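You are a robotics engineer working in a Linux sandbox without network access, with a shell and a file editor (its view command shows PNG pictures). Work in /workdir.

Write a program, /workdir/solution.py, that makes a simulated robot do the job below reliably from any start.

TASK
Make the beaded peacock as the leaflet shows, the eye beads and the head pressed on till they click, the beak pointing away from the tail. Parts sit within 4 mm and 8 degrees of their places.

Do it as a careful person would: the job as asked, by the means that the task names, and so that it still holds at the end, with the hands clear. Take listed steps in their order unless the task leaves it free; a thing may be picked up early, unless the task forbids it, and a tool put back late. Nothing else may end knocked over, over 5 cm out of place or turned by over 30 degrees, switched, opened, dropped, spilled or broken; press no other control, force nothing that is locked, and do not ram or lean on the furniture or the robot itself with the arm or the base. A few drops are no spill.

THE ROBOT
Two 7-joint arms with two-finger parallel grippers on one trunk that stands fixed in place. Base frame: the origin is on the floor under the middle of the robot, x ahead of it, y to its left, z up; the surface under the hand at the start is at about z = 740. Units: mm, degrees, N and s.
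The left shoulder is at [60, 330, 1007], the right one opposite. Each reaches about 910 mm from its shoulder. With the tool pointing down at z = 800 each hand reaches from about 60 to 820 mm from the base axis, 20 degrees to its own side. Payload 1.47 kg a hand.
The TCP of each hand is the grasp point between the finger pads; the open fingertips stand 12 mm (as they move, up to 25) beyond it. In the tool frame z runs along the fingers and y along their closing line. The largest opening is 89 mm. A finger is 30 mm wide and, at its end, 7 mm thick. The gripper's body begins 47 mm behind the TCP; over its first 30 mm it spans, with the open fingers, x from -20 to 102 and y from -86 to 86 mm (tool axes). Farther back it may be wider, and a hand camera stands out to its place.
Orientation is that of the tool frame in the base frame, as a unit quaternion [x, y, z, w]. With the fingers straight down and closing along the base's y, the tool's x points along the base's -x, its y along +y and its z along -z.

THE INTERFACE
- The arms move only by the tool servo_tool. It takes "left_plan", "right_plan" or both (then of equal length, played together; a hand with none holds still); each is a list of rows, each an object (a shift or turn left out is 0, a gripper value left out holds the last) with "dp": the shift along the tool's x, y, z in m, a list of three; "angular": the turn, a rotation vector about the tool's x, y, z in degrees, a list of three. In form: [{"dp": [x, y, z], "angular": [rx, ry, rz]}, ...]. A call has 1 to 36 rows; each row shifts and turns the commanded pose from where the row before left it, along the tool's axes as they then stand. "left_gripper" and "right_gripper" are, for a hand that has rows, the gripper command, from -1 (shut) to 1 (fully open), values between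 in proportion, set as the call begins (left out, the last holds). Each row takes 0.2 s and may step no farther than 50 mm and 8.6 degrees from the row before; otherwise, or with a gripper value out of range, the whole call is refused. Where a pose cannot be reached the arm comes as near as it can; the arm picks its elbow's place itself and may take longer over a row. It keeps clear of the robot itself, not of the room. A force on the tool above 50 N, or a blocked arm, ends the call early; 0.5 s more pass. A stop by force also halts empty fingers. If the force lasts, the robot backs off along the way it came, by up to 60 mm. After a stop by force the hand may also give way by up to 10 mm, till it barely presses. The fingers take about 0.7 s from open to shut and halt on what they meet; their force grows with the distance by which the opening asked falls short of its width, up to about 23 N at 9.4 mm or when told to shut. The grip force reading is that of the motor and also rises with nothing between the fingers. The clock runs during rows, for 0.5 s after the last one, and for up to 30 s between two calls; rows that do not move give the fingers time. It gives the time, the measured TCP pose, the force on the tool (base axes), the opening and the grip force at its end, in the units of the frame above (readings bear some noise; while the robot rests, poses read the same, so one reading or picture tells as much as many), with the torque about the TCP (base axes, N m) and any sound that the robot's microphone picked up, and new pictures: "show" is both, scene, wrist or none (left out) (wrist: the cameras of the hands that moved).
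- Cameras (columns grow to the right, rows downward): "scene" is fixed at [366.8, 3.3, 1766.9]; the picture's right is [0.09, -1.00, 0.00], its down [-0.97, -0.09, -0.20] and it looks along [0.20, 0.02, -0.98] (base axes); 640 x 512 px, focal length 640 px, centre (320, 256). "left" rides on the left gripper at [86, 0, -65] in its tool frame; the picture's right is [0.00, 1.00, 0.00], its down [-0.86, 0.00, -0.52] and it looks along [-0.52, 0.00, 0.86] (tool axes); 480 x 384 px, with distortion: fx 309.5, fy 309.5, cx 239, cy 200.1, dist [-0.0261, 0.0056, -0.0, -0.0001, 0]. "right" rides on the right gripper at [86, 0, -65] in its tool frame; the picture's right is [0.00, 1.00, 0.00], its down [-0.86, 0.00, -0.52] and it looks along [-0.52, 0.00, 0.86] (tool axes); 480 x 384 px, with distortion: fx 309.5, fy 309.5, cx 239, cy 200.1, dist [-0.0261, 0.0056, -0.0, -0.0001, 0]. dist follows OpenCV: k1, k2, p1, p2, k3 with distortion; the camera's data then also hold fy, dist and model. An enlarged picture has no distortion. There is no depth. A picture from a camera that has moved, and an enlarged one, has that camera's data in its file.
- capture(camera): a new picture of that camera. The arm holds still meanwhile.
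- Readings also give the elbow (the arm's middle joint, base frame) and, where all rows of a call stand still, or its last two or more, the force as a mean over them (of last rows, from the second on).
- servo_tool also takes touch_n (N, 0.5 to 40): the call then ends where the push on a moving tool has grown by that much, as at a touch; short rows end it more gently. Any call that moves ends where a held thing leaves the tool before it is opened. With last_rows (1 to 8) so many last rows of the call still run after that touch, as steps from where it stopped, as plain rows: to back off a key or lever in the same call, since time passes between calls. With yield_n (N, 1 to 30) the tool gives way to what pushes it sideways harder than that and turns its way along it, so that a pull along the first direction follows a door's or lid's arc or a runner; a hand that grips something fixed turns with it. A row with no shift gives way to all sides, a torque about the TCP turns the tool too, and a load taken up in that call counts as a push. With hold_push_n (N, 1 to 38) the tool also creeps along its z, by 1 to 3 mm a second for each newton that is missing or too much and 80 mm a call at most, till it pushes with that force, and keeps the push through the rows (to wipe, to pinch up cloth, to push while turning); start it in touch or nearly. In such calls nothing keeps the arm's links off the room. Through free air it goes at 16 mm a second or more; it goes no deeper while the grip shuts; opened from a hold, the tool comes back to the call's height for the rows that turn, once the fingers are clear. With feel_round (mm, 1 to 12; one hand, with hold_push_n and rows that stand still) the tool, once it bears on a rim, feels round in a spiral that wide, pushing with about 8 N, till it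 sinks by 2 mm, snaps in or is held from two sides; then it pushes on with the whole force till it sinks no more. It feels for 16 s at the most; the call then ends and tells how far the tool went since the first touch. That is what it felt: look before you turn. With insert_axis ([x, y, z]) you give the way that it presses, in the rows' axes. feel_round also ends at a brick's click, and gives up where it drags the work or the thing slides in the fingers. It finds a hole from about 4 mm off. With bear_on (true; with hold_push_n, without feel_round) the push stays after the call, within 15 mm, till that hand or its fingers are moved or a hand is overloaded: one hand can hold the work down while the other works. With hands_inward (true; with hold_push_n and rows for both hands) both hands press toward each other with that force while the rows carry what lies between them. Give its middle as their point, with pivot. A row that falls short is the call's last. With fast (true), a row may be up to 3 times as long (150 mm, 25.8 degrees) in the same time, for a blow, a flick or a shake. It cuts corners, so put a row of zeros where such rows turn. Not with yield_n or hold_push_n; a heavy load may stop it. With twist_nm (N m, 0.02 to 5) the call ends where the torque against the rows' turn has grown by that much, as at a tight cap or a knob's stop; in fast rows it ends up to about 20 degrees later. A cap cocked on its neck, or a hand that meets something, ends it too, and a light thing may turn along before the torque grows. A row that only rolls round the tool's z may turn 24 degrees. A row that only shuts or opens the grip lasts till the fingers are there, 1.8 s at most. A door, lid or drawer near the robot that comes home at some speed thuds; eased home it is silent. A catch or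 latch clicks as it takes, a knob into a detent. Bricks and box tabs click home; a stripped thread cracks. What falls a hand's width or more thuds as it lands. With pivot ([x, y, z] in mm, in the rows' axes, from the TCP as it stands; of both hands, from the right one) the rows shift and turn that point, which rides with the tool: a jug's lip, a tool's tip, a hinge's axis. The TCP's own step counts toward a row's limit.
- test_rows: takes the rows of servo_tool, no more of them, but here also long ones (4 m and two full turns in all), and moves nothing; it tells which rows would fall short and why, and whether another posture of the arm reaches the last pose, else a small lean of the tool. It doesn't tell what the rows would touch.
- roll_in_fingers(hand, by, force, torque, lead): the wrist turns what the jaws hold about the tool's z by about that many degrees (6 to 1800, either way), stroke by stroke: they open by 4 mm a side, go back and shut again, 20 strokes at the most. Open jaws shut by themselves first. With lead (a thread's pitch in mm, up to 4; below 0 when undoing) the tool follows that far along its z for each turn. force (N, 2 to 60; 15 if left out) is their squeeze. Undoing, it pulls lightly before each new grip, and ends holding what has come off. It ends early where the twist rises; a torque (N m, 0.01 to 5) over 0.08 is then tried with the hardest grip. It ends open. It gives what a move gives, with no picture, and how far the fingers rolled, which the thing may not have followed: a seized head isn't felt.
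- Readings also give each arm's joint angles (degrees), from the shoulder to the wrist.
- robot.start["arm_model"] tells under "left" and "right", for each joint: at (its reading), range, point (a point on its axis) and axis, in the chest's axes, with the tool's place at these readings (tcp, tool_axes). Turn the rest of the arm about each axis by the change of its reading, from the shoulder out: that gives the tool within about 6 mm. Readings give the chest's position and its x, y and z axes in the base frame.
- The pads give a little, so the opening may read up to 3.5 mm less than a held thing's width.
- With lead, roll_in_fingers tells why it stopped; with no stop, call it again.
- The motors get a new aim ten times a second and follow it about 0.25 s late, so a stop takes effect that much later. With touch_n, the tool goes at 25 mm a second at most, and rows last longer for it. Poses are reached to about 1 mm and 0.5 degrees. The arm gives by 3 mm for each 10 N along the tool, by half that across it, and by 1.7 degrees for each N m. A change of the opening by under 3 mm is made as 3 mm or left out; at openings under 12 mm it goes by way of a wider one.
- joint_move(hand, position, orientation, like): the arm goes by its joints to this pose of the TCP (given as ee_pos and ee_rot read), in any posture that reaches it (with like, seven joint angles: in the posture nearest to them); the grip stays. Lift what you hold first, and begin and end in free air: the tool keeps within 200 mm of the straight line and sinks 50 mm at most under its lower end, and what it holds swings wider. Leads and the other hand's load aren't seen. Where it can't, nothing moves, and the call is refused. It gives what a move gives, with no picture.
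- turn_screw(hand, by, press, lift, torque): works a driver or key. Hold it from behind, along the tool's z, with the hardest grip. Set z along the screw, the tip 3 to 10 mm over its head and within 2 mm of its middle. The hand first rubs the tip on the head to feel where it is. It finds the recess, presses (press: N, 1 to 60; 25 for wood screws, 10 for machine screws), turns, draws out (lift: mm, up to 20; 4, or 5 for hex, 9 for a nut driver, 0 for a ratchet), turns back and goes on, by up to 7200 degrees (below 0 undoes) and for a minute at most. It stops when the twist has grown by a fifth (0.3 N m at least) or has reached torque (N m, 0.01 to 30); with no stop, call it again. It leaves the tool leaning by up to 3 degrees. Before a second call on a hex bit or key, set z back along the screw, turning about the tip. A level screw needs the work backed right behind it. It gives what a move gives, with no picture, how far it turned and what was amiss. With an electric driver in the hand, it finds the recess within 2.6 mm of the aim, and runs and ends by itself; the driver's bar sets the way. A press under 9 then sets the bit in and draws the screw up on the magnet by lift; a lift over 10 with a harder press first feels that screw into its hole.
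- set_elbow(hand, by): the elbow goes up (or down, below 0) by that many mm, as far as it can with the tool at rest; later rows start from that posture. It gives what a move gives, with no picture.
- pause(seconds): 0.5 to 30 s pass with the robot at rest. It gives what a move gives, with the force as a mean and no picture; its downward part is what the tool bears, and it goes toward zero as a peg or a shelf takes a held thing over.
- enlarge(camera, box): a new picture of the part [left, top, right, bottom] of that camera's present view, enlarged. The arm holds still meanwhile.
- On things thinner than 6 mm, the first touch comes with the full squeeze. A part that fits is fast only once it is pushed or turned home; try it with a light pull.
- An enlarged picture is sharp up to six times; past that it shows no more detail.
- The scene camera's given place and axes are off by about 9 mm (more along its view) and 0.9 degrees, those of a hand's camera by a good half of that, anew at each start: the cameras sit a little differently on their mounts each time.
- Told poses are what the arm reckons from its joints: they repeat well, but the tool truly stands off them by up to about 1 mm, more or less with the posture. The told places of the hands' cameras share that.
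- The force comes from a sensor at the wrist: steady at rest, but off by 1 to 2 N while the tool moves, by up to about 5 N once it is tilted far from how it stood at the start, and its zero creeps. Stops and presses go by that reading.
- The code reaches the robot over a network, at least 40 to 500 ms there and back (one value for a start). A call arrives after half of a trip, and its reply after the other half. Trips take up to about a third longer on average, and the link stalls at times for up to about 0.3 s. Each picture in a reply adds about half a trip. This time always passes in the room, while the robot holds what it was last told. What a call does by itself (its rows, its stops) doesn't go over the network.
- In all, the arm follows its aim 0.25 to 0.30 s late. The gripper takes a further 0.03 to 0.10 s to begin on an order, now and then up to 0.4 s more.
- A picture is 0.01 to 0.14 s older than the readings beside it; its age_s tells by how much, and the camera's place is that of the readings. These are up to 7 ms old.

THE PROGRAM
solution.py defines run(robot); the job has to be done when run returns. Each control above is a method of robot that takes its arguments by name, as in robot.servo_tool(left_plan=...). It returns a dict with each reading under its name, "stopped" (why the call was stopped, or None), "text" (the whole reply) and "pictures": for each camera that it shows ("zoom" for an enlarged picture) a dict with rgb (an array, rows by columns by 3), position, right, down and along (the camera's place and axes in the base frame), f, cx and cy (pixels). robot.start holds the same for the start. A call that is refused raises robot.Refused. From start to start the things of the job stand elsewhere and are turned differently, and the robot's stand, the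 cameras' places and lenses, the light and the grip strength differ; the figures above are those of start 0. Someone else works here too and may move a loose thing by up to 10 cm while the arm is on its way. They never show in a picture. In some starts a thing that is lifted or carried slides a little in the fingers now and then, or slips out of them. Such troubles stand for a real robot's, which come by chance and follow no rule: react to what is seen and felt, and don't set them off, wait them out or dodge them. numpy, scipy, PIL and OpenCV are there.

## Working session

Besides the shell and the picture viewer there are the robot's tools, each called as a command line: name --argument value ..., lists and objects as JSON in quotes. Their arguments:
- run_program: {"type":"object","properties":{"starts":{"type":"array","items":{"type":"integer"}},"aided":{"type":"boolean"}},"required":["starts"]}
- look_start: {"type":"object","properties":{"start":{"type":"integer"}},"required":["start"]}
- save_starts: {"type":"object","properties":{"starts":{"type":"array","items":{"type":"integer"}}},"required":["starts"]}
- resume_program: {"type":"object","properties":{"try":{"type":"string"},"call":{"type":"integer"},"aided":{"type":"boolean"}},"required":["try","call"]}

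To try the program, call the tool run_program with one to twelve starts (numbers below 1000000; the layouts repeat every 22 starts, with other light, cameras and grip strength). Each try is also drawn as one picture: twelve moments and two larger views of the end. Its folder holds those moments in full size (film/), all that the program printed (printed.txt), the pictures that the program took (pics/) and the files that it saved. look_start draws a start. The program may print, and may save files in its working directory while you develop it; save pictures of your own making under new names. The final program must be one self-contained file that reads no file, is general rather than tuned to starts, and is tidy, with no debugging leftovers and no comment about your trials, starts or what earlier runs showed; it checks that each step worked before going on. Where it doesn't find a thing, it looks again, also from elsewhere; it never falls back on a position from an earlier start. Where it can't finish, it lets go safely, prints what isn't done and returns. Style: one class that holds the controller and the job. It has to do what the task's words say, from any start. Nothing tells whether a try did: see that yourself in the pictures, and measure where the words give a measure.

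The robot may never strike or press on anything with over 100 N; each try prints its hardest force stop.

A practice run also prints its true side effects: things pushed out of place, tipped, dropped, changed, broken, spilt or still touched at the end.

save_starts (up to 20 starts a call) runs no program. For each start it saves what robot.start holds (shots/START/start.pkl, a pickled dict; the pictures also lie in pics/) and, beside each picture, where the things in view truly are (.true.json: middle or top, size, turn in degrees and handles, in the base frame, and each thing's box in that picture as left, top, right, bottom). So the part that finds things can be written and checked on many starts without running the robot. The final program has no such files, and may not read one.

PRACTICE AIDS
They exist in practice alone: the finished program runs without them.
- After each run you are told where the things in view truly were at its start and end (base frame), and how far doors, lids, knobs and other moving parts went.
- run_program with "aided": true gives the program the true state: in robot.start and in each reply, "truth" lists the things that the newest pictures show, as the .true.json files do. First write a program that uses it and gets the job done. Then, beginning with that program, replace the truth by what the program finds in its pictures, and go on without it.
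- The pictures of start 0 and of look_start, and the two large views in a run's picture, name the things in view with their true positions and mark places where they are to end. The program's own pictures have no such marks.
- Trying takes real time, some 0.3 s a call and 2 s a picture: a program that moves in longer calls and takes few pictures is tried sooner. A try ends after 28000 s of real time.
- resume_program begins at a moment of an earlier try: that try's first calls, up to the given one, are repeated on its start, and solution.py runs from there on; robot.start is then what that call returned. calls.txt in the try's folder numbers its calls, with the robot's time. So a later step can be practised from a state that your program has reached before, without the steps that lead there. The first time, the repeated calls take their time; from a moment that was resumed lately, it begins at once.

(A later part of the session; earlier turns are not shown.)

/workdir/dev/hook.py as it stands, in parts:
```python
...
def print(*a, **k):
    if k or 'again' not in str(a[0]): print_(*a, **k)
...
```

View /workdir/v/a.jpg

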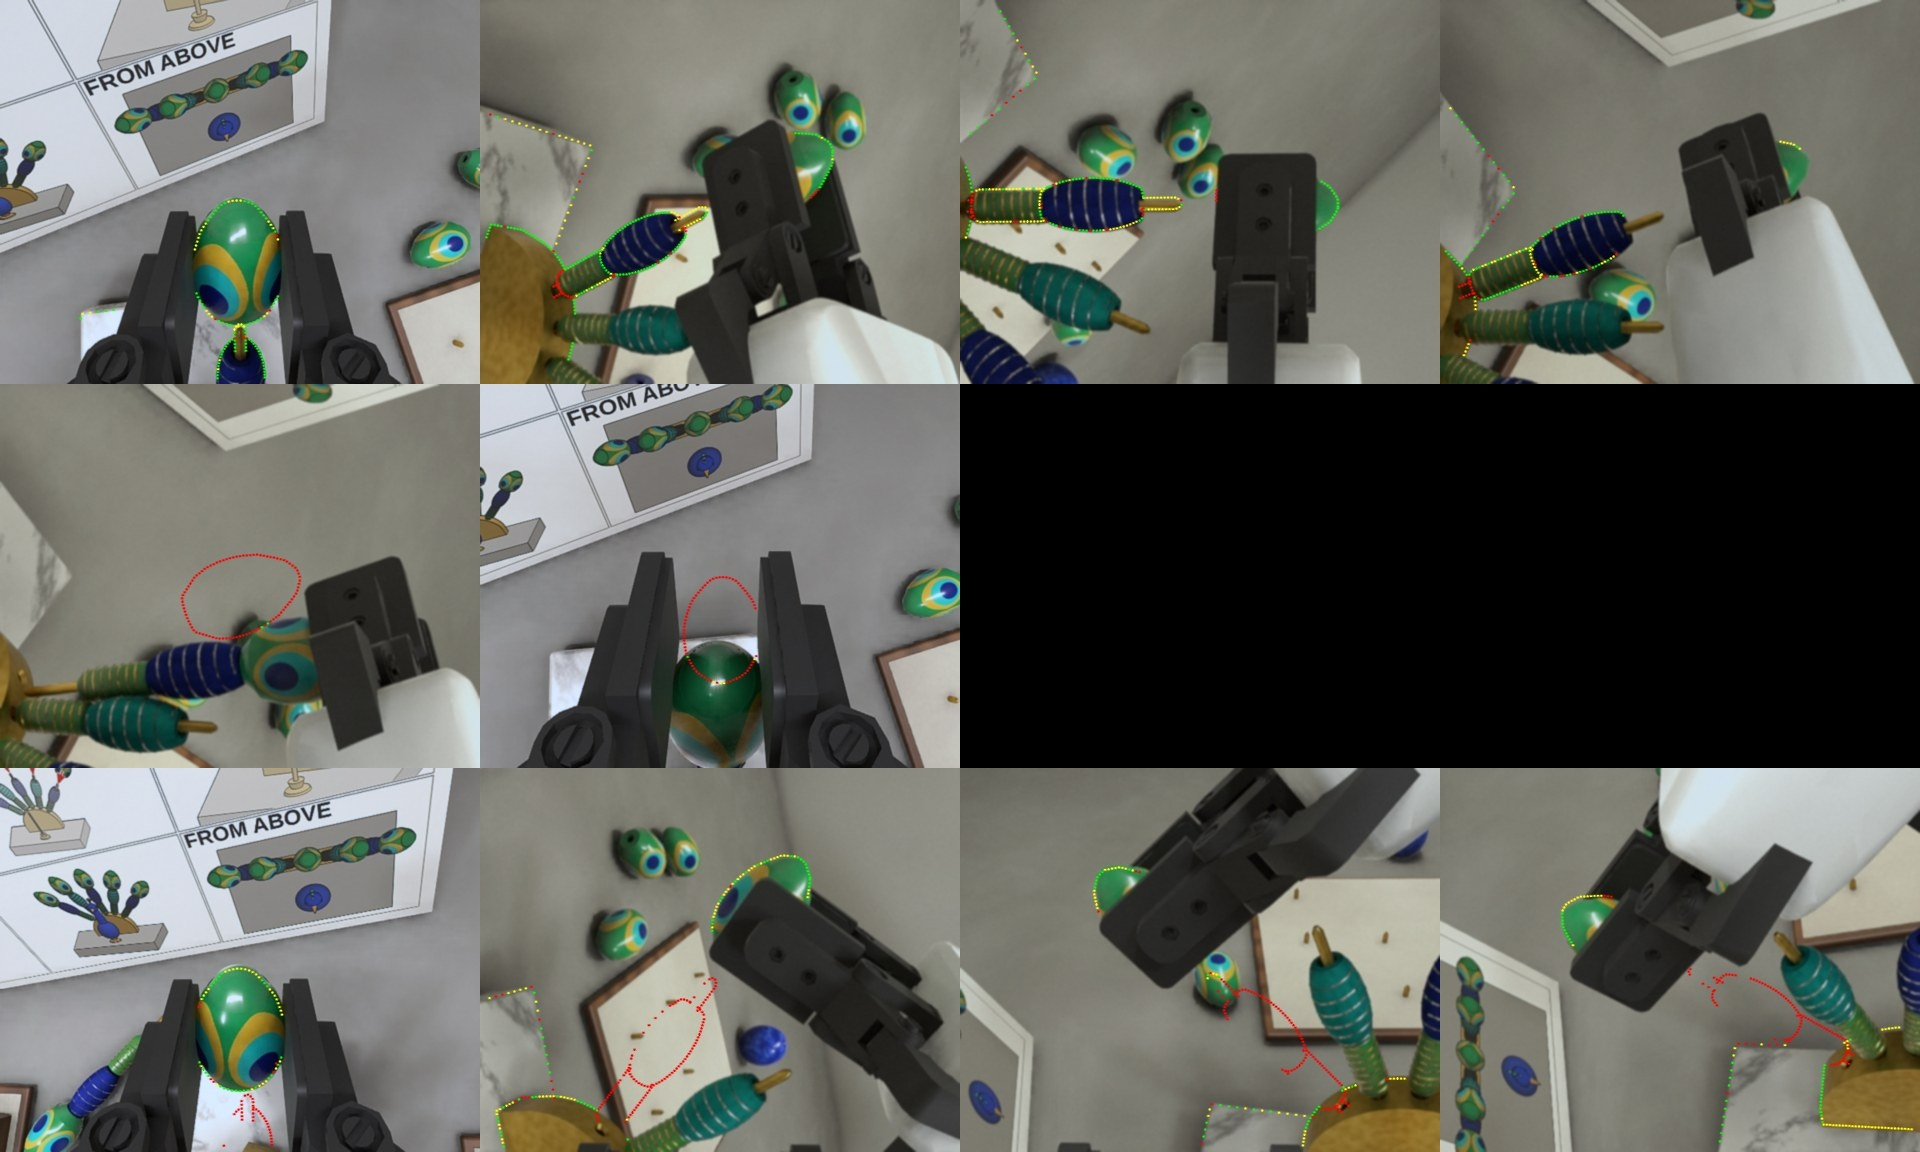

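```bash
cd /workdir && for s in 1 4 5 10 12 13 21; do echo "## $s"; grep press_tip runs/020_start$s/log.txt | python3 -c "
import sys
for l in sys.stdin:
    h,*r=l.strip().split(' | ')
    print(h[:50],'...',' | '.join(r[-6:]))
"; done; echo; grep -h -B3 -A3 thud runs/020_start{4,21}/log.txt | cut -c1-260
```

```text
## 1
457   833 press_tip True opening 13.2 [-0.5 0.4 46 ... [-0.0 0.4 33.7] F[-0.2 0.8 11.0] | [0.0 0.7 33.9] F[0.2 0.5 5.8] | [-0.1 0.3 33.9] F[0.5 0.8 3.2] | [-0.4 0.6 39.5] F[0.2 0.4 2.3] | [-0.0 -0.1 39.8] F[0.3 0.4 0.5] | [-0.7 0.4 47.1] F[0.2 0.2 -0.1]
842  1512 press_tip True opening 12.8 [0.2 -0.3 44 ... [-0.1 -0.0 33.0] F[0.2 0.5 16.9]* | [0.4 -0.2 33.0] F[-0.4 0.3 10.9] | [0.6 -0.2 33.3] F[-0.2 0.2 5.1] | [0.9 0.6 33.5] F[-0.1 0.5 2.8] | [-0.2 0.5 37.4] F[-0.7 0.3 1.8] | [0.1 0.6 43.8] F[-0.3 0.2 0.7]
## 4
412   729 press_tip True opening 13.1 [-0.7 -0.3 4 ... [0.1 -0.1 33.0] F[-0.7 0.8 14.5] | [0.2 0.4 32.2] F[-1.1 0.7 15.9]* | [-0.4 -0.1 32.0] F[-0.2 0.5 10.5] | [-1.2 0.1 32.4] F[-0.3 0.3 3.9] | [-0.3 -0.3 32.2] F[-0.8 0.5 -0.2] | [0.2 -0.5 45.0] F[0.1 0.4 0.1]
754  1310 press_tip False opening 12.8 [0.1 -0.0 5 ... [4.7 -0.5 7.6] F[5.7 -0.2 3.9] | [1.9 0.1 8.0] F[5.8 0.4 6.5] | [0.1 -0.4 6.5] F[6.0 0.0 7.5] | [0.6 -0.2 5.4] F[6.0 -0.0 9.4] | [1.6 0.7 -2.9] F[5.5 0.5 1.4] | [-1.6 1.8 17.2] F[0.1 0.4 0.3]*
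928  1647 press_tip True opening 13.1 [-0.1 0.3 58 ... [-0.7 -1.1 45.9] F[-0.1 -0.0 15.0] | [-0.2 -0.1 44.8] F[-0.5 0.0 17.0]* | [1.0 0.1 45.2] F[-1.0 -0.6 9.4] | [0.9 0.7 45.5] F[-0.6 -0.3 5.0] | [0.5 0.1 50.5] F[0.2 0.2 1.3] | [-0.3 0.3 57.7] F[-0.5 0.3 0.1]
## 5
457   843 press_tip True opening 12.8 [0.2 -0.1 42 ... [-0.3 0.6 27.9] F[0.3 -0.3 10.1] | [-0.7 0.9 27.3] F[0.4 -0.3 14.4] | [-0.9 1.1 26.0] F[0.3 0.1 16.7]* | [2.2 -1.1 26.3] F[0.3 0.2 5.2] | [-0.4 -1.2 27.7] F[0.2 0.3 1.5] | [0.1 0.3 42.0] F[-0.1 0.2 0.5]
633  1114 press_tip True opening 14.5 [-0.1 0.2 46 ... [-0.7 0.9 35.1] F[-0.2 0.2 15.3] | [-0.5 0.6 34.0] F[-0.2 -0.1 17.2]* | [1.1 -0.8 34.3] F[-0.3 0.6 8.9] | [1.1 -0.5 34.6] F[-0.1 0.1 3.2] | [0.9 -1.1 34.7] F[-0.0 -0.1 1.1] | [-0.3 -0.0 47.4] F[0.3 -0.4 -0.2]
## 10
395   745 press_tip True opening 13.2 [0.1 0.0 48. ... [0.1 0.6 36.3] F[-0.9 0.9 15.9]* | [-0.6 -0.2 36.5] F[-0.2 2.6 9.4] | [-1.7 -0.5 36.9] F[0.6 2.7 3.9] | [-0.8 -0.2 37.2] F[-0.3 1.8 2.0] | [-0.4 -0.9 37.5] F[-0.1 1.8 1.5] | [0.8 -0.2 48.5] F[0.3 0.3 -0.5]
573  1057 press_tip True opening 12.5 [-0.1 -0.5 4 ... [-0.7 -0.6 34.8] F[-0.2 0.3 10.7] | [-0.5 -0.6 34.3] F[-0.1 -0.1 14.2] | [0.4 0.0 33.3] F[-0.3 -0.2 15.7]* | [0.3 1.3 33.7] F[-0.6 0.0 6.7] | [0.2 0.8 34.3] F[-0.4 0.6 0.7] | [0.7 0.4 43.4] F[-0.0 0.1 -0.2]
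## 12
434   769 press_tip True opening 12.8 [0.1 -0.8 37 ... [-1.6 -0.1 25.4] F[-0.8 0.3 14.0] | [-0.9 0.6 24.3] F[-1.0 0.2 15.7]* | [2.4 0.4 25.0] F[-1.1 1.1 7.4] | [0.6 -2.0 30.6] F[0.3 -0.1 2.2] | [0.4 -0.3 30.9] F[0.3 -0.2 1.2] | [-0.6 0.7 37.0] F[-0.1 -0.0 0.0]
646  1097 press_tip True opening 12.4 [0.6 0.3 48. ... [0.5 1.0 28.9] F[-0.3 -0.3 12.6] | [0.3 0.6 28.5] F[-0.1 -0.3 14.4] | [0.2 0.3 27.3] F[-0.2 0.1 15.4]* | [-0.1 -0.9 27.6] F[0.2 -0.1 10.3] | [-1.7 -1.3 27.9] F[0.0 0.1 1.5] | [0.7 -0.1 47.4] F[-0.0 -0.0 0.4]
## 13
404   768 press_tip True opening 12.7 [-0.8 0.2 46 ... [0.8 -0.3 33.4] F[0.3 1.8 12.1] | [-0.3 -0.3 32.4] F[-0.0 2.3 13.1]* | [-0.8 0.3 32.8] F[-0.1 0.6 5.2] | [0.0 0.3 32.8] F[-0.9 0.4 2.4] | [-0.0 0.5 33.6] F[-0.5 0.4 -0.6] | [-0.6 0.0 40.1] F[-0.2 0.2 0.5]
574  1049 press_tip True opening 14.3 [0.6 -0.4 38 ... [0.5 0.6 25.2] F[-0.4 -0.2 14.1] | [0.4 -0.4 24.3] F[-0.1 -0.5 16.4]* | [-0.6 -0.4 24.5] F[0.0 -0.1 7.8] | [-1.0 -0.7 24.8] F[0.1 -0.0 2.9] | [-0.7 -0.7 24.9] F[0.1 0.1 1.6] | [0.9 -0.2 38.5] F[-0.1 -0.1 -0.3]
## 21
388   646 press_tip True opening 13.2 [-0.3 -0.3 3 ... [-0.9 0.2 25.9] F[0.2 1.6 14.8] | [-0.3 0.5 24.8] F[-0.2 2.0 15.2]* | [1.4 0.6 25.6] F[-0.9 2.3 9.5] | [1.7 0.8 25.9] F[-0.3 2.0 4.8] | [0.9 -2.2 31.2] F[1.2 0.1 1.9] | [0.1 0.4 37.6] F[0.0 0.4 -0.4]
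586   950 press_tip False opening 12.4 [-1.1 -8.8  ... [-1.2 -8.9 37.4] F[-0.1 -0.2 0.5] | [-0.2 -2.7 -0.0] F[-0.1 -0.4 0.8] | [0.1 -1.4 38.3] F[-0.0 -0.2 0.3]
790  1310 press_tip True opening 12.8 [-0.1 0.3 46 ... [-0.5 0.1 34.3] F[0.4 0.2 15.6] | [-0.4 0.4 33.2] F[0.2 0.3 16.5]* | [0.1 -0.3 33.4] F[-0.6 0.8 11.8] | [1.0 -0.6 33.7] F[-1.0 0.6 5.3] | [0.9 0.3 39.5] F[0.4 0.1 1.9] | [-0.2 -0.2 45.3] F[0.2 0.1 0.3]

 731  1278 push_home False opening 26.2 [-1.7 0.5 1.6] F[-0.3 0.4 7.0] | [-1.2 0.2 1.9] F[-0.4 0.2 3.7] | [-0.9 0.7 2.1] F[-0.2 0.6 1.5]
 749  1302 STOPPED servo_tool stopped in row 1 (right hand): the held thing left the tool; the commanded pose is now the measured one
 754  1308 STOPPED servo_tool stopped in row 5 (right hand): the held thing left the tool; the commanded pose is now the measured one
 754  1308 HEARD thud
 754  1310 press_tip False opening 12.8 [0.1 -0.0 57.2] F[0.3 0.7 0.4] | [-0.1 -0.3 57.1] F[0.0 0.6 0.4] | [1.4 0.5 26.0] F[0.5 0.2 0.7] | [0.6 0.0 24.9] F[0.8 0.3 1.7] | [1.2 -0.4 23.2] F[1.6 0.4 1.8] | [1.2 -0.4 21.6] F[1.6 0.3 2.0] | [1.6 -0.3 20.8] F[2.0 0
 755  1312 SETBACK eye 2 the eye did not click
 755  1312 == plan eye 2 right cost 1.2 [617.8, -49.1, 903.7] up 1.00 slant 15 h -3 w 27.2 gc 0.0 None cpu 3
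--
 564   918 sight grip [1.2, -0.9, -1.5] [0.1, -2.5, -0.3] mouth [1.1, -0.2, -0.6] plinth [0.5, 0.3, -0.2] doubt 0.81 [([39, 14, 23, 26], [68, 53, 49, 61]), ([50, 44, 52, 69], [59, 84, 85, 115]), ([0, 173, 211, 178], [0, 218, 246, 210])] o047
 577   934 thread True opening 26.8 [0.2 0.1 18.2] F[-0.1 0.0 1.5] | [0.3 0.3 18.1] F[-0.3 0.1 1.3] | [0.4 0.5 18.1] F[-0.4 -0.1 3.0] | [0.4 0.2 18.0] F[-0.3 -0.1 4.7] | [0.4 0.4 18.1] F[-0.3 -0.1 3.2] | [0.3 0.6 20.7] F[-0.0 -0.2 -0.2] | [0.6 1.4 23.1] F[-0.1
 580   937 push_home False opening 26.8 [-1.2 6.2 1.1] F[-1.2 3.3 7.0] | [-1.4 6.2 1.1] F[-1.4 3.6 3.1] | [-1.6 6.4 1.5] F[-1.4 2.9 1.2]
 582   938 HEARD thud
 586   950 press_tip False opening 12.4 [-1.1 -8.8 37.2] F[-0.3 -0.0 0.4] | [-1.2 -8.9 37.4] F[-0.1 -0.2 0.5] | [-0.2 -2.7 -0.0] F[-0.1 -0.4 0.8] | [0.1 -1.4 38.3] F[-0.0 -0.2 0.3]
 587   952 SETBACK eye 2 the eye did not click
 587   952 == plan eye 2 left cost 1.2 [645.9, 165.9, 903.5] up 1.00 slant 15 h -3 w 27.2 gc 0.0 None cpu 3
```

```bash
cd /workdir && for s in 1 4 5 10 12 13 21; do echo "## $s"; grep -B4 -A1 'HEARD snap' runs/020_start$s/log.txt | grep 'push_home True' | python3 -c "
import sys
for l in sys.stdin:
    h,*r=l.strip().split(' | ')
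    if '*' in l: print(h[:42],'...',' | '.join(r[-6:]))
" | head -4; done
```

```text
## 1
533   974 push_home True opening 26.4 [-0. ... [-1.0 0.9 0.9] F[0.3 -0.8 13.2] | [-0.1 0.7 1.3] F[0.6 -0.7 15.6] | [-0.9 0.4 -0.1] F[0.5 -0.4 16.8]* | [-0.3 0.4 0.0] F[-0.9 -0.4 10.3] | [-0.2 0.0 0.2] F[-1.8 0.4 4.1] | [-0.5 0.2 0.2] F[-1.3 0.3 1.9]
573  1037 push_home True opening 26.4 [-0. ... [-0.8 -0.5 1.5] F[0.6 -0.2 11.1] | [-1.0 -0.8 1.4] F[0.4 0.1 13.7] | [-0.3 -0.5 0.3] F[0.7 0.3 16.1]* | [-0.4 -0.7 0.5] F[0.0 -0.5 8.7] | [0.2 0.1 0.8] F[-1.1 -1.1 3.5] | [-0.1 -0.1 0.9] F[-0.5 -0.6 1.6]
788  1428 push_home True opening 26.4 [0.5 ... [0.2 -0.5 1.2] F[0.4 -0.3 10.7] | [0.5 -0.5 0.8] F[0.2 -0.2 12.7] | [0.7 -0.5 -0.1] F[0.1 -0.5 14.0]* | [0.0 0.1 0.1] F[0.7 -0.5 8.4] | [0.3 -0.2 0.3] F[0.3 -0.1 4.2] | [0.3 -0.1 0.4] F[-0.0 -0.6 1.9]
913  1640 push_home True opening 15.2 [0.4 ... [0.5 0.3 4.9] F[2.2 0.1 8.9] | [0.1 0.2 4.3] F[3.0 0.4 10.7] | [0.1 0.1 0.1] F[1.6 0.1 7.9]* | [0.2 0.0 0.3] F[-2.5 -0.5 0.9]
## 4
473   825 push_home True opening 26.2 [-1. ... [-1.2 1.1 1.7] F[0.3 0.0 13.2] | [-1.4 1.5 1.5] F[0.7 -0.5 15.2] | [-0.6 1.3 0.7] F[0.6 0.4 17.8]* | [1.0 0.7 1.0] F[0.1 0.9 9.8] | [2.3 0.1 1.2] F[-0.7 1.7 2.1] | [1.4 -0.3 1.5] F[0.9 2.0 0.9]
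518   904 push_home True opening 26.9 [-0. ... [0.0 -0.8 1.2] F[-0.1 0.3 11.9] | [-0.2 -1.2 1.2] F[-0.0 0.9 13.9] | [-0.2 -0.5 0.1] F[-0.4 0.6 16.0]* | [-0.6 -0.4 0.3] F[-0.7 -0.6 9.2] | [-1.0 -0.2 0.3] F[-1.6 -0.8 3.3] | [-0.7 -0.3 0.5] F[-2.2 -0.6 1.7]
696  1222 push_home True opening 26.9 [-2. ... [-2.6 0.1 2.0] F[0.3 0.2 10.3] | [-2.6 0.4 1.8] F[0.2 0.0 12.9] | [-2.5 0.8 0.7] F[0.9 -0.2 16.2]* | [-0.4 0.9 1.0] F[-0.5 0.4 7.2] | [-0.4 0.6 1.2] F[-0.5 0.7 3.3] | [-0.1 0.1 1.6] F[0.1 0.8 -0.3]
1025  1812 push_home True opening 16.3 [0. ... [0.5 -0.6 4.5] F[3.2 2.5 9.2] | [0.3 -0.4 3.7] F[3.1 2.1 11.4] | [0.4 -0.5 -0.2] F[-0.3 0.5 6.6]* | [0.4 -0.5 0.0] F[-3.6 -1.6 -0.6]
## 5
507   922 push_home True opening 26.4 [-0. ... [-0.3 -1.0 -0.1] F[-0.3 0.3 15.2] | [-0.0 -0.6 -0.8] F[-0.5 0.4 16.4]* | [-0.7 0.9 -0.5] F[-0.3 -0.3 10.6] | [-1.1 1.6 -0.4] F[-0.5 0.4 5.0] | [-1.0 1.3 -0.2] F[-0.8 0.8 2.7] | [-0.1 0.4 -0.1] F[-1.2 1.3 0.2]
543   978 push_home True opening 26.4 [-1. ... [-1.3 0.6 1.1] F[0.7 -0.1 9.5] | [-1.9 0.8 0.8] F[0.6 -0.1 14.0] | [-1.1 0.2 0.1] F[0.4 -0.0 15.2]* | [0.7 -1.2 0.5] F[-0.8 1.3 4.5] | [0.4 -1.0 0.6] F[-0.7 1.0 0.5]
583  1039 push_home True opening 26.4 [-0. ... [0.0 -1.6 1.0] F[0.2 -0.3 12.9] | [-0.5 -0.3 0.6] F[0.3 -0.3 14.9] | [0.2 -0.9 -0.1] F[0.3 -0.6 16.6]* | [-0.3 -0.7 0.2] F[-0.1 -0.3 10.7] | [-0.3 0.0 0.4] F[-0.3 -0.6 4.5] | [-0.5 -0.9 0.7] F[-0.8 -0.5 1.3]
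719  1275 push_home True opening 17.7 [0.7 ... [0.5 0.4 4.7] F[2.6 -1.3 8.5] | [0.6 0.2 4.3] F[1.7 -0.5 9.6] | [0.4 0.5 -0.1] F[0.9 -0.3 7.1]* | [0.4 0.5 -0.1] F[-0.2 2.6 2.2] | [0.4 0.4 -0.1] F[-0.6 3.4 0.7]
## 10
442   828 push_home True opening 26.5 [-1. ... [-2.5 -3.0 0.6] F[1.3 -0.4 15.3]* | [-1.1 -3.0 0.1] F[-1.0 0.7 1.4]
483   898 push_home True opening 26.5 [0.2 ... [0.2 -0.2 1.9] F[0.1 0.5 12.7] | [0.1 0.0 1.7] F[0.2 0.2 15.2] | [-0.2 -0.0 0.6] F[-0.1 1.1 17.0]* | [-0.4 0.3 0.8] F[-0.7 -0.1 9.9] | [-0.6 0.1 1.1] F[-1.0 0.3 3.8] | [-0.0 0.2 1.2] F[-2.3 0.0 1.5]
523   974 push_home True opening 26.5 [-0. ... [-1.9 0.3 1.0] F[1.3 -0.4 11.9] | [-1.8 0.3 0.7] F[0.8 -0.1 14.7] | [-1.4 0.3 -0.2] F[0.7 0.1 17.2]* | [0.6 0.3 0.2] F[-1.7 -0.7 5.1] | [1.0 -0.5 0.5] F[-1.4 -0.9 -0.1]
673  1271 push_home True opening 17.6 [-0. ... [-0.7 -0.1 4.4] F[2.2 -1.8 8.6] | [-1.0 -0.5 3.8] F[2.8 -2.1 10.8] | [-0.7 -0.5 -0.7] F[-1.3 -0.8 6.9]* | [-0.6 -0.5 -0.7] F[-2.9 -0.7 2.9] | [-0.2 -0.2 -0.7] F[-4.0 -0.6 -0.1]
## 12
472   822 push_home True opening 26.4 [1.3 ... [1.3 -0.7 -0.2] F[0.3 0.5 15.7]* | [1.0 1.1 -0.0] F[0.7 -0.8 9.8] | [0.5 1.4 0.4] F[1.7 -2.1 4.1] | [0.2 1.4 0.5] F[1.7 -1.7 2.3] | [0.4 1.0 0.5] F[0.7 -0.0 2.2] | [0.5 0.4 0.8] F[-0.4 0.9 -1.4]
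517   890 push_home True opening 26.4 [-1. ... [-2.4 0.6 1.1] F[-0.3 -0.4 13.2] | [-1.8 0.9 0.9] F[-0.5 -0.3 15.1] | [-1.3 0.7 0.4] F[0.1 -0.7 18.8]* | [0.4 -0.6 0.4] F[-1.0 -0.5 9.7] | [0.9 -0.5 0.7] F[-2.4 0.8 2.5] | [0.7 -0.2 0.8] F[-1.8 0.6 -0.3]
562   954 push_home True opening 26.4 [0.2 ... [0.5 -0.7 0.1] F[-0.2 -0.9 15.6]* | [0.1 0.0 0.4] F[-0.7 -0.1 10.1] | [0.1 0.3 0.6] F[-0.8 0.2 5.6] | [0.1 0.3 0.7] F[-0.8 0.4 3.3] | [0.4 -0.2 0.7] F[-0.8 0.7 2.2] | [0.3 -0.1 0.7] F[-0.3 0.3 1.2]
738  1264 push_home True opening 17.7 [-0. ... [-0.2 0.1 4.8] F[1.2 -2.6 8.9] | [-0.2 0.1 4.4] F[2.1 -3.5 10.9] | [-0.0 -0.3 -0.0] F[0.3 -0.1 7.2]* | [-0.1 -0.2 -0.0] F[-0.3 0.4 3.6] | [-0.1 -0.2 -0.0] F[-1.3 2.1 1.3]
## 13
446   835 push_home True opening 26.5 [0.4 ... [0.9 -1.4 0.9] F[0.1 -1.1 13.6] | [0.4 -1.8 -0.1] F[0.6 -0.7 15.4]* | [0.4 -0.3 0.2] F[0.4 -1.3 9.9] | [0.5 0.4 0.6] F[-0.1 -4.2 3.8] | [0.5 0.3 0.6] F[-0.4 -2.1 2.3] | [0.5 0.1 0.7] F[-1.1 -1.0 1.7]
483   898 push_home True opening 26.7 [1.1 ... [0.9 0.8 0.6] F[-0.6 -0.3 11.5] | [1.2 1.2 0.3] F[-0.3 -0.5 13.8] | [0.8 1.2 -0.3] F[-0.7 -0.2 16.4]* | [0.1 -1.2 -0.1] F[-0.3 0.2 7.4] | [-0.1 -1.1 0.2] F[0.6 0.7 -1.4]
522   965 push_home True opening 26.7 [-1. ... [-0.2 0.0 1.7] F[-0.3 0.0 11.8] | [-0.4 -0.3 1.4] F[-0.1 0.3 13.8] | [-0.3 0.2 0.6] F[-0.4 0.0 15.7]* | [-0.5 0.7 0.9] F[0.2 0.3 9.0] | [-0.3 1.2 1.2] F[0.1 -0.3 3.0] | [-0.6 1.1 1.3] F[0.1 0.6 1.9]
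665  1222 push_home True opening 17.6 [0.7 ... [0.8 0.1 4.9] F[-1.0 -3.6 8.9] | [0.7 0.1 4.1] F[-1.1 -3.2 11.3] | [0.4 -0.1 -0.3] F[-0.1 -1.6 8.4]* | [0.5 -0.1 -0.3] F[-0.1 2.5 2.1] | [0.4 -0.2 -0.3] F[0.4 3.4 0.5]
## 21
431   703 push_home True opening 26.8 [0.1 ... [-0.0 -0.9 -0.9] F[-1.1 -0.6 17.4]* | [-0.8 -0.7 -0.5] F[-0.9 -0.7 13.0] | [-1.8 0.0 -0.3] F[-0.5 -0.9 8.2] | [-1.6 0.3 -0.2] F[-1.3 -0.9 5.4] | [-1.1 -0.1 -0.1] F[-1.3 -1.1 3.0] | [-0.7 -0.0 -0.1] F[-1.7 -1.8 1.3]
471   761 push_home True opening 26.4 [-0. ... [-1.7 -1.1 1.1] F[0.8 1.1 12.8] | [-1.4 -0.3 0.2] F[0.5 1.0 14.2]* | [1.0 -0.1 0.4] F[-0.4 1.3 7.3] | [1.2 0.0 0.5] F[-0.4 1.9 3.7] | [0.9 -0.1 0.7] F[0.3 2.2 3.1] | [0.8 -0.3 0.8] F[-0.6 3.0 0.6]
522   842 push_home True opening 26.4 [-0. ... [-0.7 0.1 -0.8] F[0.1 0.0 17.0]* | [-1.1 0.2 -0.5] F[-0.9 0.8 11.7] | [-1.0 0.2 -0.1] F[-0.9 0.8 6.8] | [-0.6 0.4 0.1] F[-0.9 0.5 3.4] | [-0.6 0.3 0.2] F[-0.7 0.9 3.0] | [-0.7 0.2 0.5] F[-0.5 1.3 -1.2]
881  1460 push_home True opening 17.6 [-0. ... [-0.3 -0.1 4.9] F[2.6 -3.1 9.0] | [-0.5 -0.4 4.3] F[3.0 -2.7 11.0] | [-0.7 -0.4 3.9] F[3.4 -2.9 12.1] | [-0.6 -0.3 -0.2] F[0.8 -1.7 9.2]* | [-0.5 -0.4 -0.2] F[-2.4 0.1 3.7] | [-0.1 -0.4 -0.3] F[-3.1 -0.3 1.7]
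```

```bash
cd /workdir && awk '$1>=525 && $1<=800' runs/020_start21/log.txt | cut -c1-330 | grep -v -e 'HEARD snap' ; cat > dev/ov.py <<'E'
import cv2,numpy as np,glob,sys
# ov.py run n1 n2 ... -> v/a.jpg (packs 480x384 tiles, 4 a row)
d='/workdir/runs/%s/'%sys.argv[1]
tiles=[]
for n in sys.argv[2:]:
    if ':' in n: r,n=n.split(':'); d='/workdir/runs/%s/'%r
    im=cv2.imread(glob.glob(d+'o%03d*'%int(n))[0])
    for k in range(im.shape[1]//480):
        t=im[:,480*k:480*k+480].copy(); cv2.putText(t,n,(4,20),0,0.7,(0,0,0),4); cv2.putText(t,n,(4,20),0,0.7,(255,255,255),1); tiles.append(t)
c=min(4,len(tiles))
while len(tiles)%c: tiles.append(0*tiles[0])
im=np.vstack([np.hstack(tiles[i:i+c]) for i in range(0,len(tiles),c)])
s=min(1,1600/im.shape[1])
cv2.imwrite('/workdir/v/a.jpg',cv2.resize(im,None,fx=s,fy=s,interpolation=cv2.INTER_AREA))
E
```

```text
 527   847 confirm [-0.8, 3.8, 1.7] tilt 2.0  [41, 60] [73, 90] o043
 527   847 == plan eye 2 right cost 14.3 [804.6, -74.1, 753.7] up -0.11 slant 120 h -3 w 27.2 gc 3.6 ('rest', [440.0, 0.0, 753.6], 'up 0.0') cpu 5
 534   865 check eye moved [0.4, 0.2, 0.0] agree 0.88 of 88 o044
 538   872 took opening 27.2 of 27.2 grip 27.7
 547   887 check eye moved [3.6, -0.5, -0.9] agree 0.64 of 73 o045
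 547   887 == plan eye 2 right cost 4.7 [444.1, -0.4, 752.6] up 0.08 slant 90 h -3 w 27.2 gc 0.7 None cpu 3
 550   893 check eye moved [0.6, 0.5, -0.1] agree 0.79 of 85 o046
 554   900 took opening 26.8 of 27.2 grip 28.1
 564   918 sight grip [1.2, -0.9, -1.5] [0.1, -2.5, -0.3] mouth [1.1, -0.2, -0.6] plinth [0.5, 0.3, -0.2] doubt 0.81 [([39, 14, 23, 26], [68, 53, 49, 61]), ([50, 44, 52, 69], [59, 84, 85, 115]), ([0, 173, 211, 178], [0, 218, 246, 210])] o047
 577   934 thread True opening 26.8 [0.2 0.1 18.2] F[-0.1 0.0 1.5] | [0.3 0.3 18.1] F[-0.3 0.1 1.3] | [0.4 0.5 18.1] F[-0.4 -0.1 3.0] | [0.4 0.2 18.0] F[-0.3 -0.1 4.7] | [0.4 0.4 18.1] F[-0.3 -0.1 3.2] | [0.3 0.6 20.7] F[-0.0 -0.2 -0.2] | [0.6 1.4 23.1] F[-0.1 -0.0 0.1] | [-1.0 1.6 17.7] F[-0.1 0.1 0.2] | [-0.8 5.8 1.9] F[-2.0 4
 580   937 push_home False opening 26.8 [-1.2 6.2 1.1] F[-1.2 3.3 7.0] | [-1.4 6.2 1.1] F[-1.4 3.6 3.1] | [-1.6 6.4 1.5] F[-1.4 2.9 1.2]
 582   938 HEARD thud
 586   950 press_tip False opening 12.4 [-1.1 -8.8 37.2] F[-0.3 -0.0 0.4] | [-1.2 -8.9 37.4] F[-0.1 -0.2 0.5] | [-0.2 -2.7 -0.0] F[-0.1 -0.4 0.8] | [0.1 -1.4 38.3] F[-0.0 -0.2 0.3]
 587   952 SETBACK eye 2 the eye did not click
 587   952 == plan eye 2 left cost 1.2 [645.9, 165.9, 903.5] up 1.00 slant 15 h -3 w 27.2 gc 0.0 None cpu 3
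 593   963 check eye moved [0.8, -4.4, -1.6] agree 0.24 of 75 o048
 593   963 SETBACK eye 2 the eye is no longer there
 593   963 survey
 617  1003 surveyed ([636.5, 141.8, 740.4], -21.8, 'agree 0.91') missing [] [('body', 646, -261, 761), ('eye', 710, 304, 763), ('head', 572, -70, 750)]
 617  1003 == no plan eye 2
 617  1003 comb plan eye [710.2, 304.0, 762.6] ('left', 'cost -2.3', 'draw', [-12.3, 46.0, -0.0], 'off', [-13.8, -2.7, 20.8], 'lean 0', 'open 48') cpu 2
 623  1021 check eye moved [1.1, 2.3, 0.3] agree 0.72 of 78 o049
 627  1034 SETBACK eye 2 the eye had to be drawn into the open
 627  1034 survey
 652  1072 surveyed ([636.5, 142.4, 740.3], -21.8, 'agree 0.90') missing [] [('body', 646, -261, 761), ('eye', 712, 350, 763), ('head', 572, -69, 750)]
 652  1072 == no plan eye 2
 652  1072 comb plan eye [712.3, 349.8, 762.7] ('left', 'cost -1.9', 'draw', [-12.3, 46.0, -0.0], 'off', [-13.2, -4.9, 21.8], 'lean 0', 'open 38') cpu 2
 658  1088 check eye moved [-0.4, -0.1, 0.2] agree 0.81 of 75 o050
 662  1100 SETBACK eye 2 the eye had to be drawn into the open
 662  1100 survey
 687  1138 surveyed ([636.5, 142.0, 740.3], -21.8, 'agree 0.91') missing [] [('body', 646, -261, 761), ('eye', 703, 393, 763), ('head', 572, -70, 750)]
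 687  1138 == plan eye 2 left cost 3.9 [702.8, 393.0, 762.6] up 0.02 slant 30 h -3 w 27.2 gc 0.7 None cpu 3
 693  1155 check eye moved [3.2, -0.9, -0.5] agree 0.74 of 94 o051
 693  1155 SETBACK eye 2 the eye needs another grasp
 693  1155 == plan eye 2 left cost 6.7 [705.9, 392.2, 762.1] up -0.24 slant 90 h -3 w 27.2 gc 0.7 None cpu 3
 699  1168 check eye moved [-0.0, -0.2, -0.0] agree 0.74 of 86 o052
 703  1176 took opening 26.8 of 27.2 grip 27.9
 711  1198 TRAVEL FAILED right [561.0, 166.0, 1022.8] at [560.4, 166.5, 1062.2] q [3.6, 45.5, 75.3, 79.4, -77.8, 70.9, -10.6] want [52.5, 24.6, -4.3, 88.0, -29.7, 39.4, -25.6] None
 712  1198 REFUSED joint_move {'position': [517.9, 192.4, 1004.3], 'like': [30.1, 33.7, 36.2, 78.8, -52.6, 62.0, -19.1]} right [3.6, 45.5, 75.3, 79.4, -77.8, 70.9, -10.6] it found no way there; nothing moved
 713  1199 TRAVEL FAILED right [522.0, 188.5, 1076.5] at [560.3, 166.2, 1061.3] q [3.5, 45.5, 75.3, 79.5, -77.9, 70.8, -10.5] want [56.8, 22.0, -3.4, 83.0, -29.0, 48.6, -25.0] None
 715  1200 REFUSED joint_move {'position': [532.4, 173.6, 992.4], 'like': [28.2, 37.4, 38.2, 73.7, -50.2, 68.1, -67.4]} right [5.0, 45.2, 77.0, 75.1, -76.9, 74.4, -13.6] it found no way there; nothing moved
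 716  1203 TRAVEL FAILED right [558.0, 168.5, 1020.7] at [547.3, 174.6, 1050.0] q [8.9, 47.7, 74.3, 74.5, -76.3, 77.1, -27.1] want [51.4, 33.2, -0.7, 69.9, -23.6, 60.7, -120.9] None
 717  1203 REFUSED joint_move {'position': [532.3, 172.5, 996.5], 'like': [27.0, 37.6, 37.4, 71.0, -40.8, 67.8, -36.6]} right [8.9, 47.7, 74.3, 74.5, -76.3, 77.1, -27.1] it found no way there; nothing moved
 718  1205 TRAVEL FAILED right [567.7, 163.8, 1102.4] at [547.2, 174.5, 1050.1] q [8.9, 47.7, 74.4, 74.5, -76.3, 77.1, -27.1] want [45.2, 27.6, 0.4, 67.6, -5.4, 58.4, -46.1] None
 718  1205 NO CAMERA PLACE right
 720  1207 REFUSED joint_move {'position': [542.9, 183.1, 988.2], 'like': [32.5, 41.9, 35.3, 65.6, -49.3, 71.7, -30.5]} right [10.5, 46.7, 74.4, 71.0, -74.8, 79.2, -29.4] it found no way there; nothing moved
 721  1210 TRAVEL FAILED right [573.4, 187.4, 1028.9] at [541.5, 180.9, 1039.2] q [13.4, 49.8, 72.9, 69.8, -75.8, 81.3, -28.1] want [54.0, 37.9, -3.9, 62.6, -24.2, 61.1, -30.8] None
 722  1210 REFUSED joint_move {'position': [516.7, 183.1, 975.5], 'like': [32.4, 39.7, 36.2, 71.0, -49.6, 71.6, -74.7]} right [13.4, 49.8, 72.9, 69.8, -75.8, 81.3, -28.1] it found no way there; nothing moved
 723  1211 TRAVEL FAILED right [558.0, 168.5, 1020.7] at [541.4, 180.9, 1039.3] q [13.4, 49.8, 72.9, 69.8, -75.8, 81.3, -28.1] want [51.4, 33.2, -0.7, 69.9, -23.6, 60.7, -120.9] None
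 725  1212 REFUSED joint_move {'position': [471.1, 220.9, 1023.2], 'like': [33.4, 29.3, 35.5, 82.9, -51.3, 58.5, -29.4]} right [15.4, 48.9, 72.7, 65.9, -74.5, 83.6, -30.5] it found no way there; nothing moved
 726  1216 TRAVEL FAILED right [512.4, 153.9, 1070.4] at [501.5, 212.3, 1041.2] q [17.5, 49.5, 73.4, 70.8, -77.2, 82.2, -28.5] want [51.8, 10.7, -2.5, 103.5, -31.1, 29.1, -24.8] None
 727  1216 REFUSED joint_move {'position': [503.7, 195.3, 995.1], 'like': [31.3, 38.5, 36.9, 69.2, -41.3, 70.3, -37.3]} right [17.5, 49.5, 73.4, 70.8, -77.2, 82.2, -28.5] it found no way there; nothing moved
 728  1217 TRAVEL FAILED right [567.7, 163.8, 1102.4] at [501.5, 212.2, 1041.1] q [17.4, 49.5, 73.4, 70.8, -77.2, 82.2, -28.5] want [45.2, 27.6, 0.4, 67.6, -5.4, 58.4, -46.1] None
 729  1217 REFUSED joint_move {'position': [533.1, 196.0, 984.5], 'like': [37.7, 47.1, 34.7, 56.0, -50.0, 79.3, -30.7]} right [17.4, 49.5, 73.4, 70.8, -77.2, 82.2, -28.5] it found no way there; nothing moved
 730  1219 TRAVEL FAILED right [541.6, 219.2, 1082.5] at [501.5, 212.2, 1041.1] q [17.4, 49.5, 73.4, 70.8, -77.2, 82.2, -28.5] want [58.1, 43.5, -4.0, 44.5, -23.0, 74.4, -32.1] None
 730  1219 NO CAMERA PLACE right
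 730  1219 sight grip [1.8, -0.2, -2.4] [-0.0, -1.1, -0.7] mouth [-4.7, -1.5, -0.2] plinth [0.0, 0.0, 0.0] doubt 1.20 [([47], [65]), ([37], [67]), ([0], [0])] o053
 730  1219 SETBACK eye 2 the eye has shifted in the fingers
 730  1219 SETBACK eye 2 the part cannot be placed in this grip
 730  1219 SETBACK eye 2 the part cannot be placed in this grip
 741  1238 check eye moved [-1.6, -2.4, 0.0] agree 0.74 of 88 o054
 741  1238 == plan eye 2 right cost 4.2 [438.9, -2.1, 753.6] up 0.02 slant 90 h -3 w 27.2 gc 0.4 None cpu 2
 747  1250 check eye moved [0.2, -0.2, 0.1] agree 0.83 of 88 o055
 751  1258 took opening 26.8 of 27.2 grip 28.0
 762  1277 sight grip [-1.0, 0.5, 0.4] [0.1, -2.3, 0.6] mouth [0.1, 0.7, 0.7] plinth [-0.5, 0.2, 0.1] doubt 0.80 [([54, 28, 46, 17], [69, 56, 56, 46]), ([82, 25, 37, 5], [122, 80, 67, 36]), ([0, 48, 188, 63], [0, 54, 226, 98])] o056
 766  1282 thread True opening 26.8 [-0.7 0.4 17.1] F[-0.1 -0.1 0.0] | [-1.2 0.7 2.5] F[-0.0 -0.5 3.1] | [-2.2 -0.1 2.3] F[-0.1 -0.6 4.1]
 771  1287 push_home False opening 26.8 [-2.5 0.3 2.0] F[-0.1 -0.2 4.9] | [-2.3 -0.3 1.8] F[-0.3 -0.2 6.8] | [-2.2 0.2 2.3] F[0.1 -0.3 3.9] | [-1.5 0.0 2.3] F[0.1 -0.3 2.7] | [-1.4 0.1 2.4] F[0.0 -0.1 1.8]
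 789  1307 STOPPED servo_tool stopped in row 1 (right hand): the held thing left the tool; the commanded pose is now the measured one
 790  1310 press_tip True opening 12.8 [-0.1 0.3 46.1] F[0.3 -0.1 0.1] | [-0.1 0.2 46.0] F[0.3 -0.1 0.3] | [-1.0 0.0 36.4] F[-0.1 0.0 1.1] | [-1.6 0.0 36.2] F[0.2 0.3 1.3] | [0.4 -0.3 36.2] F[-0.3 0.2 2.7] | [-0.2 0.4 36.0] F[-0.0 -0.0 4.2] | [-0.6 0.1 35.8] F[0.0 -0.0 6.4] | [-0.7 -0.3 35.4] F[0.2 0.1 8.2] | [-0.5 0.2 34.9] F[-
 793  1312 confirm [2.2, 1.7, 0.6] tilt 1.5  [32, 63] [74, 91] o057
 793  1312 == plan body None right cost 1.6 [646.0, -261.2, 761.3] up 1.00 slant 30 h 0 w 37.8 gc 0.4 None cpu 1
```

```bash
cd /workdir && python3 dev/ov.py 020_start21 44 45 46 52 47 53 54 55 51
```

```text
(no output)
```

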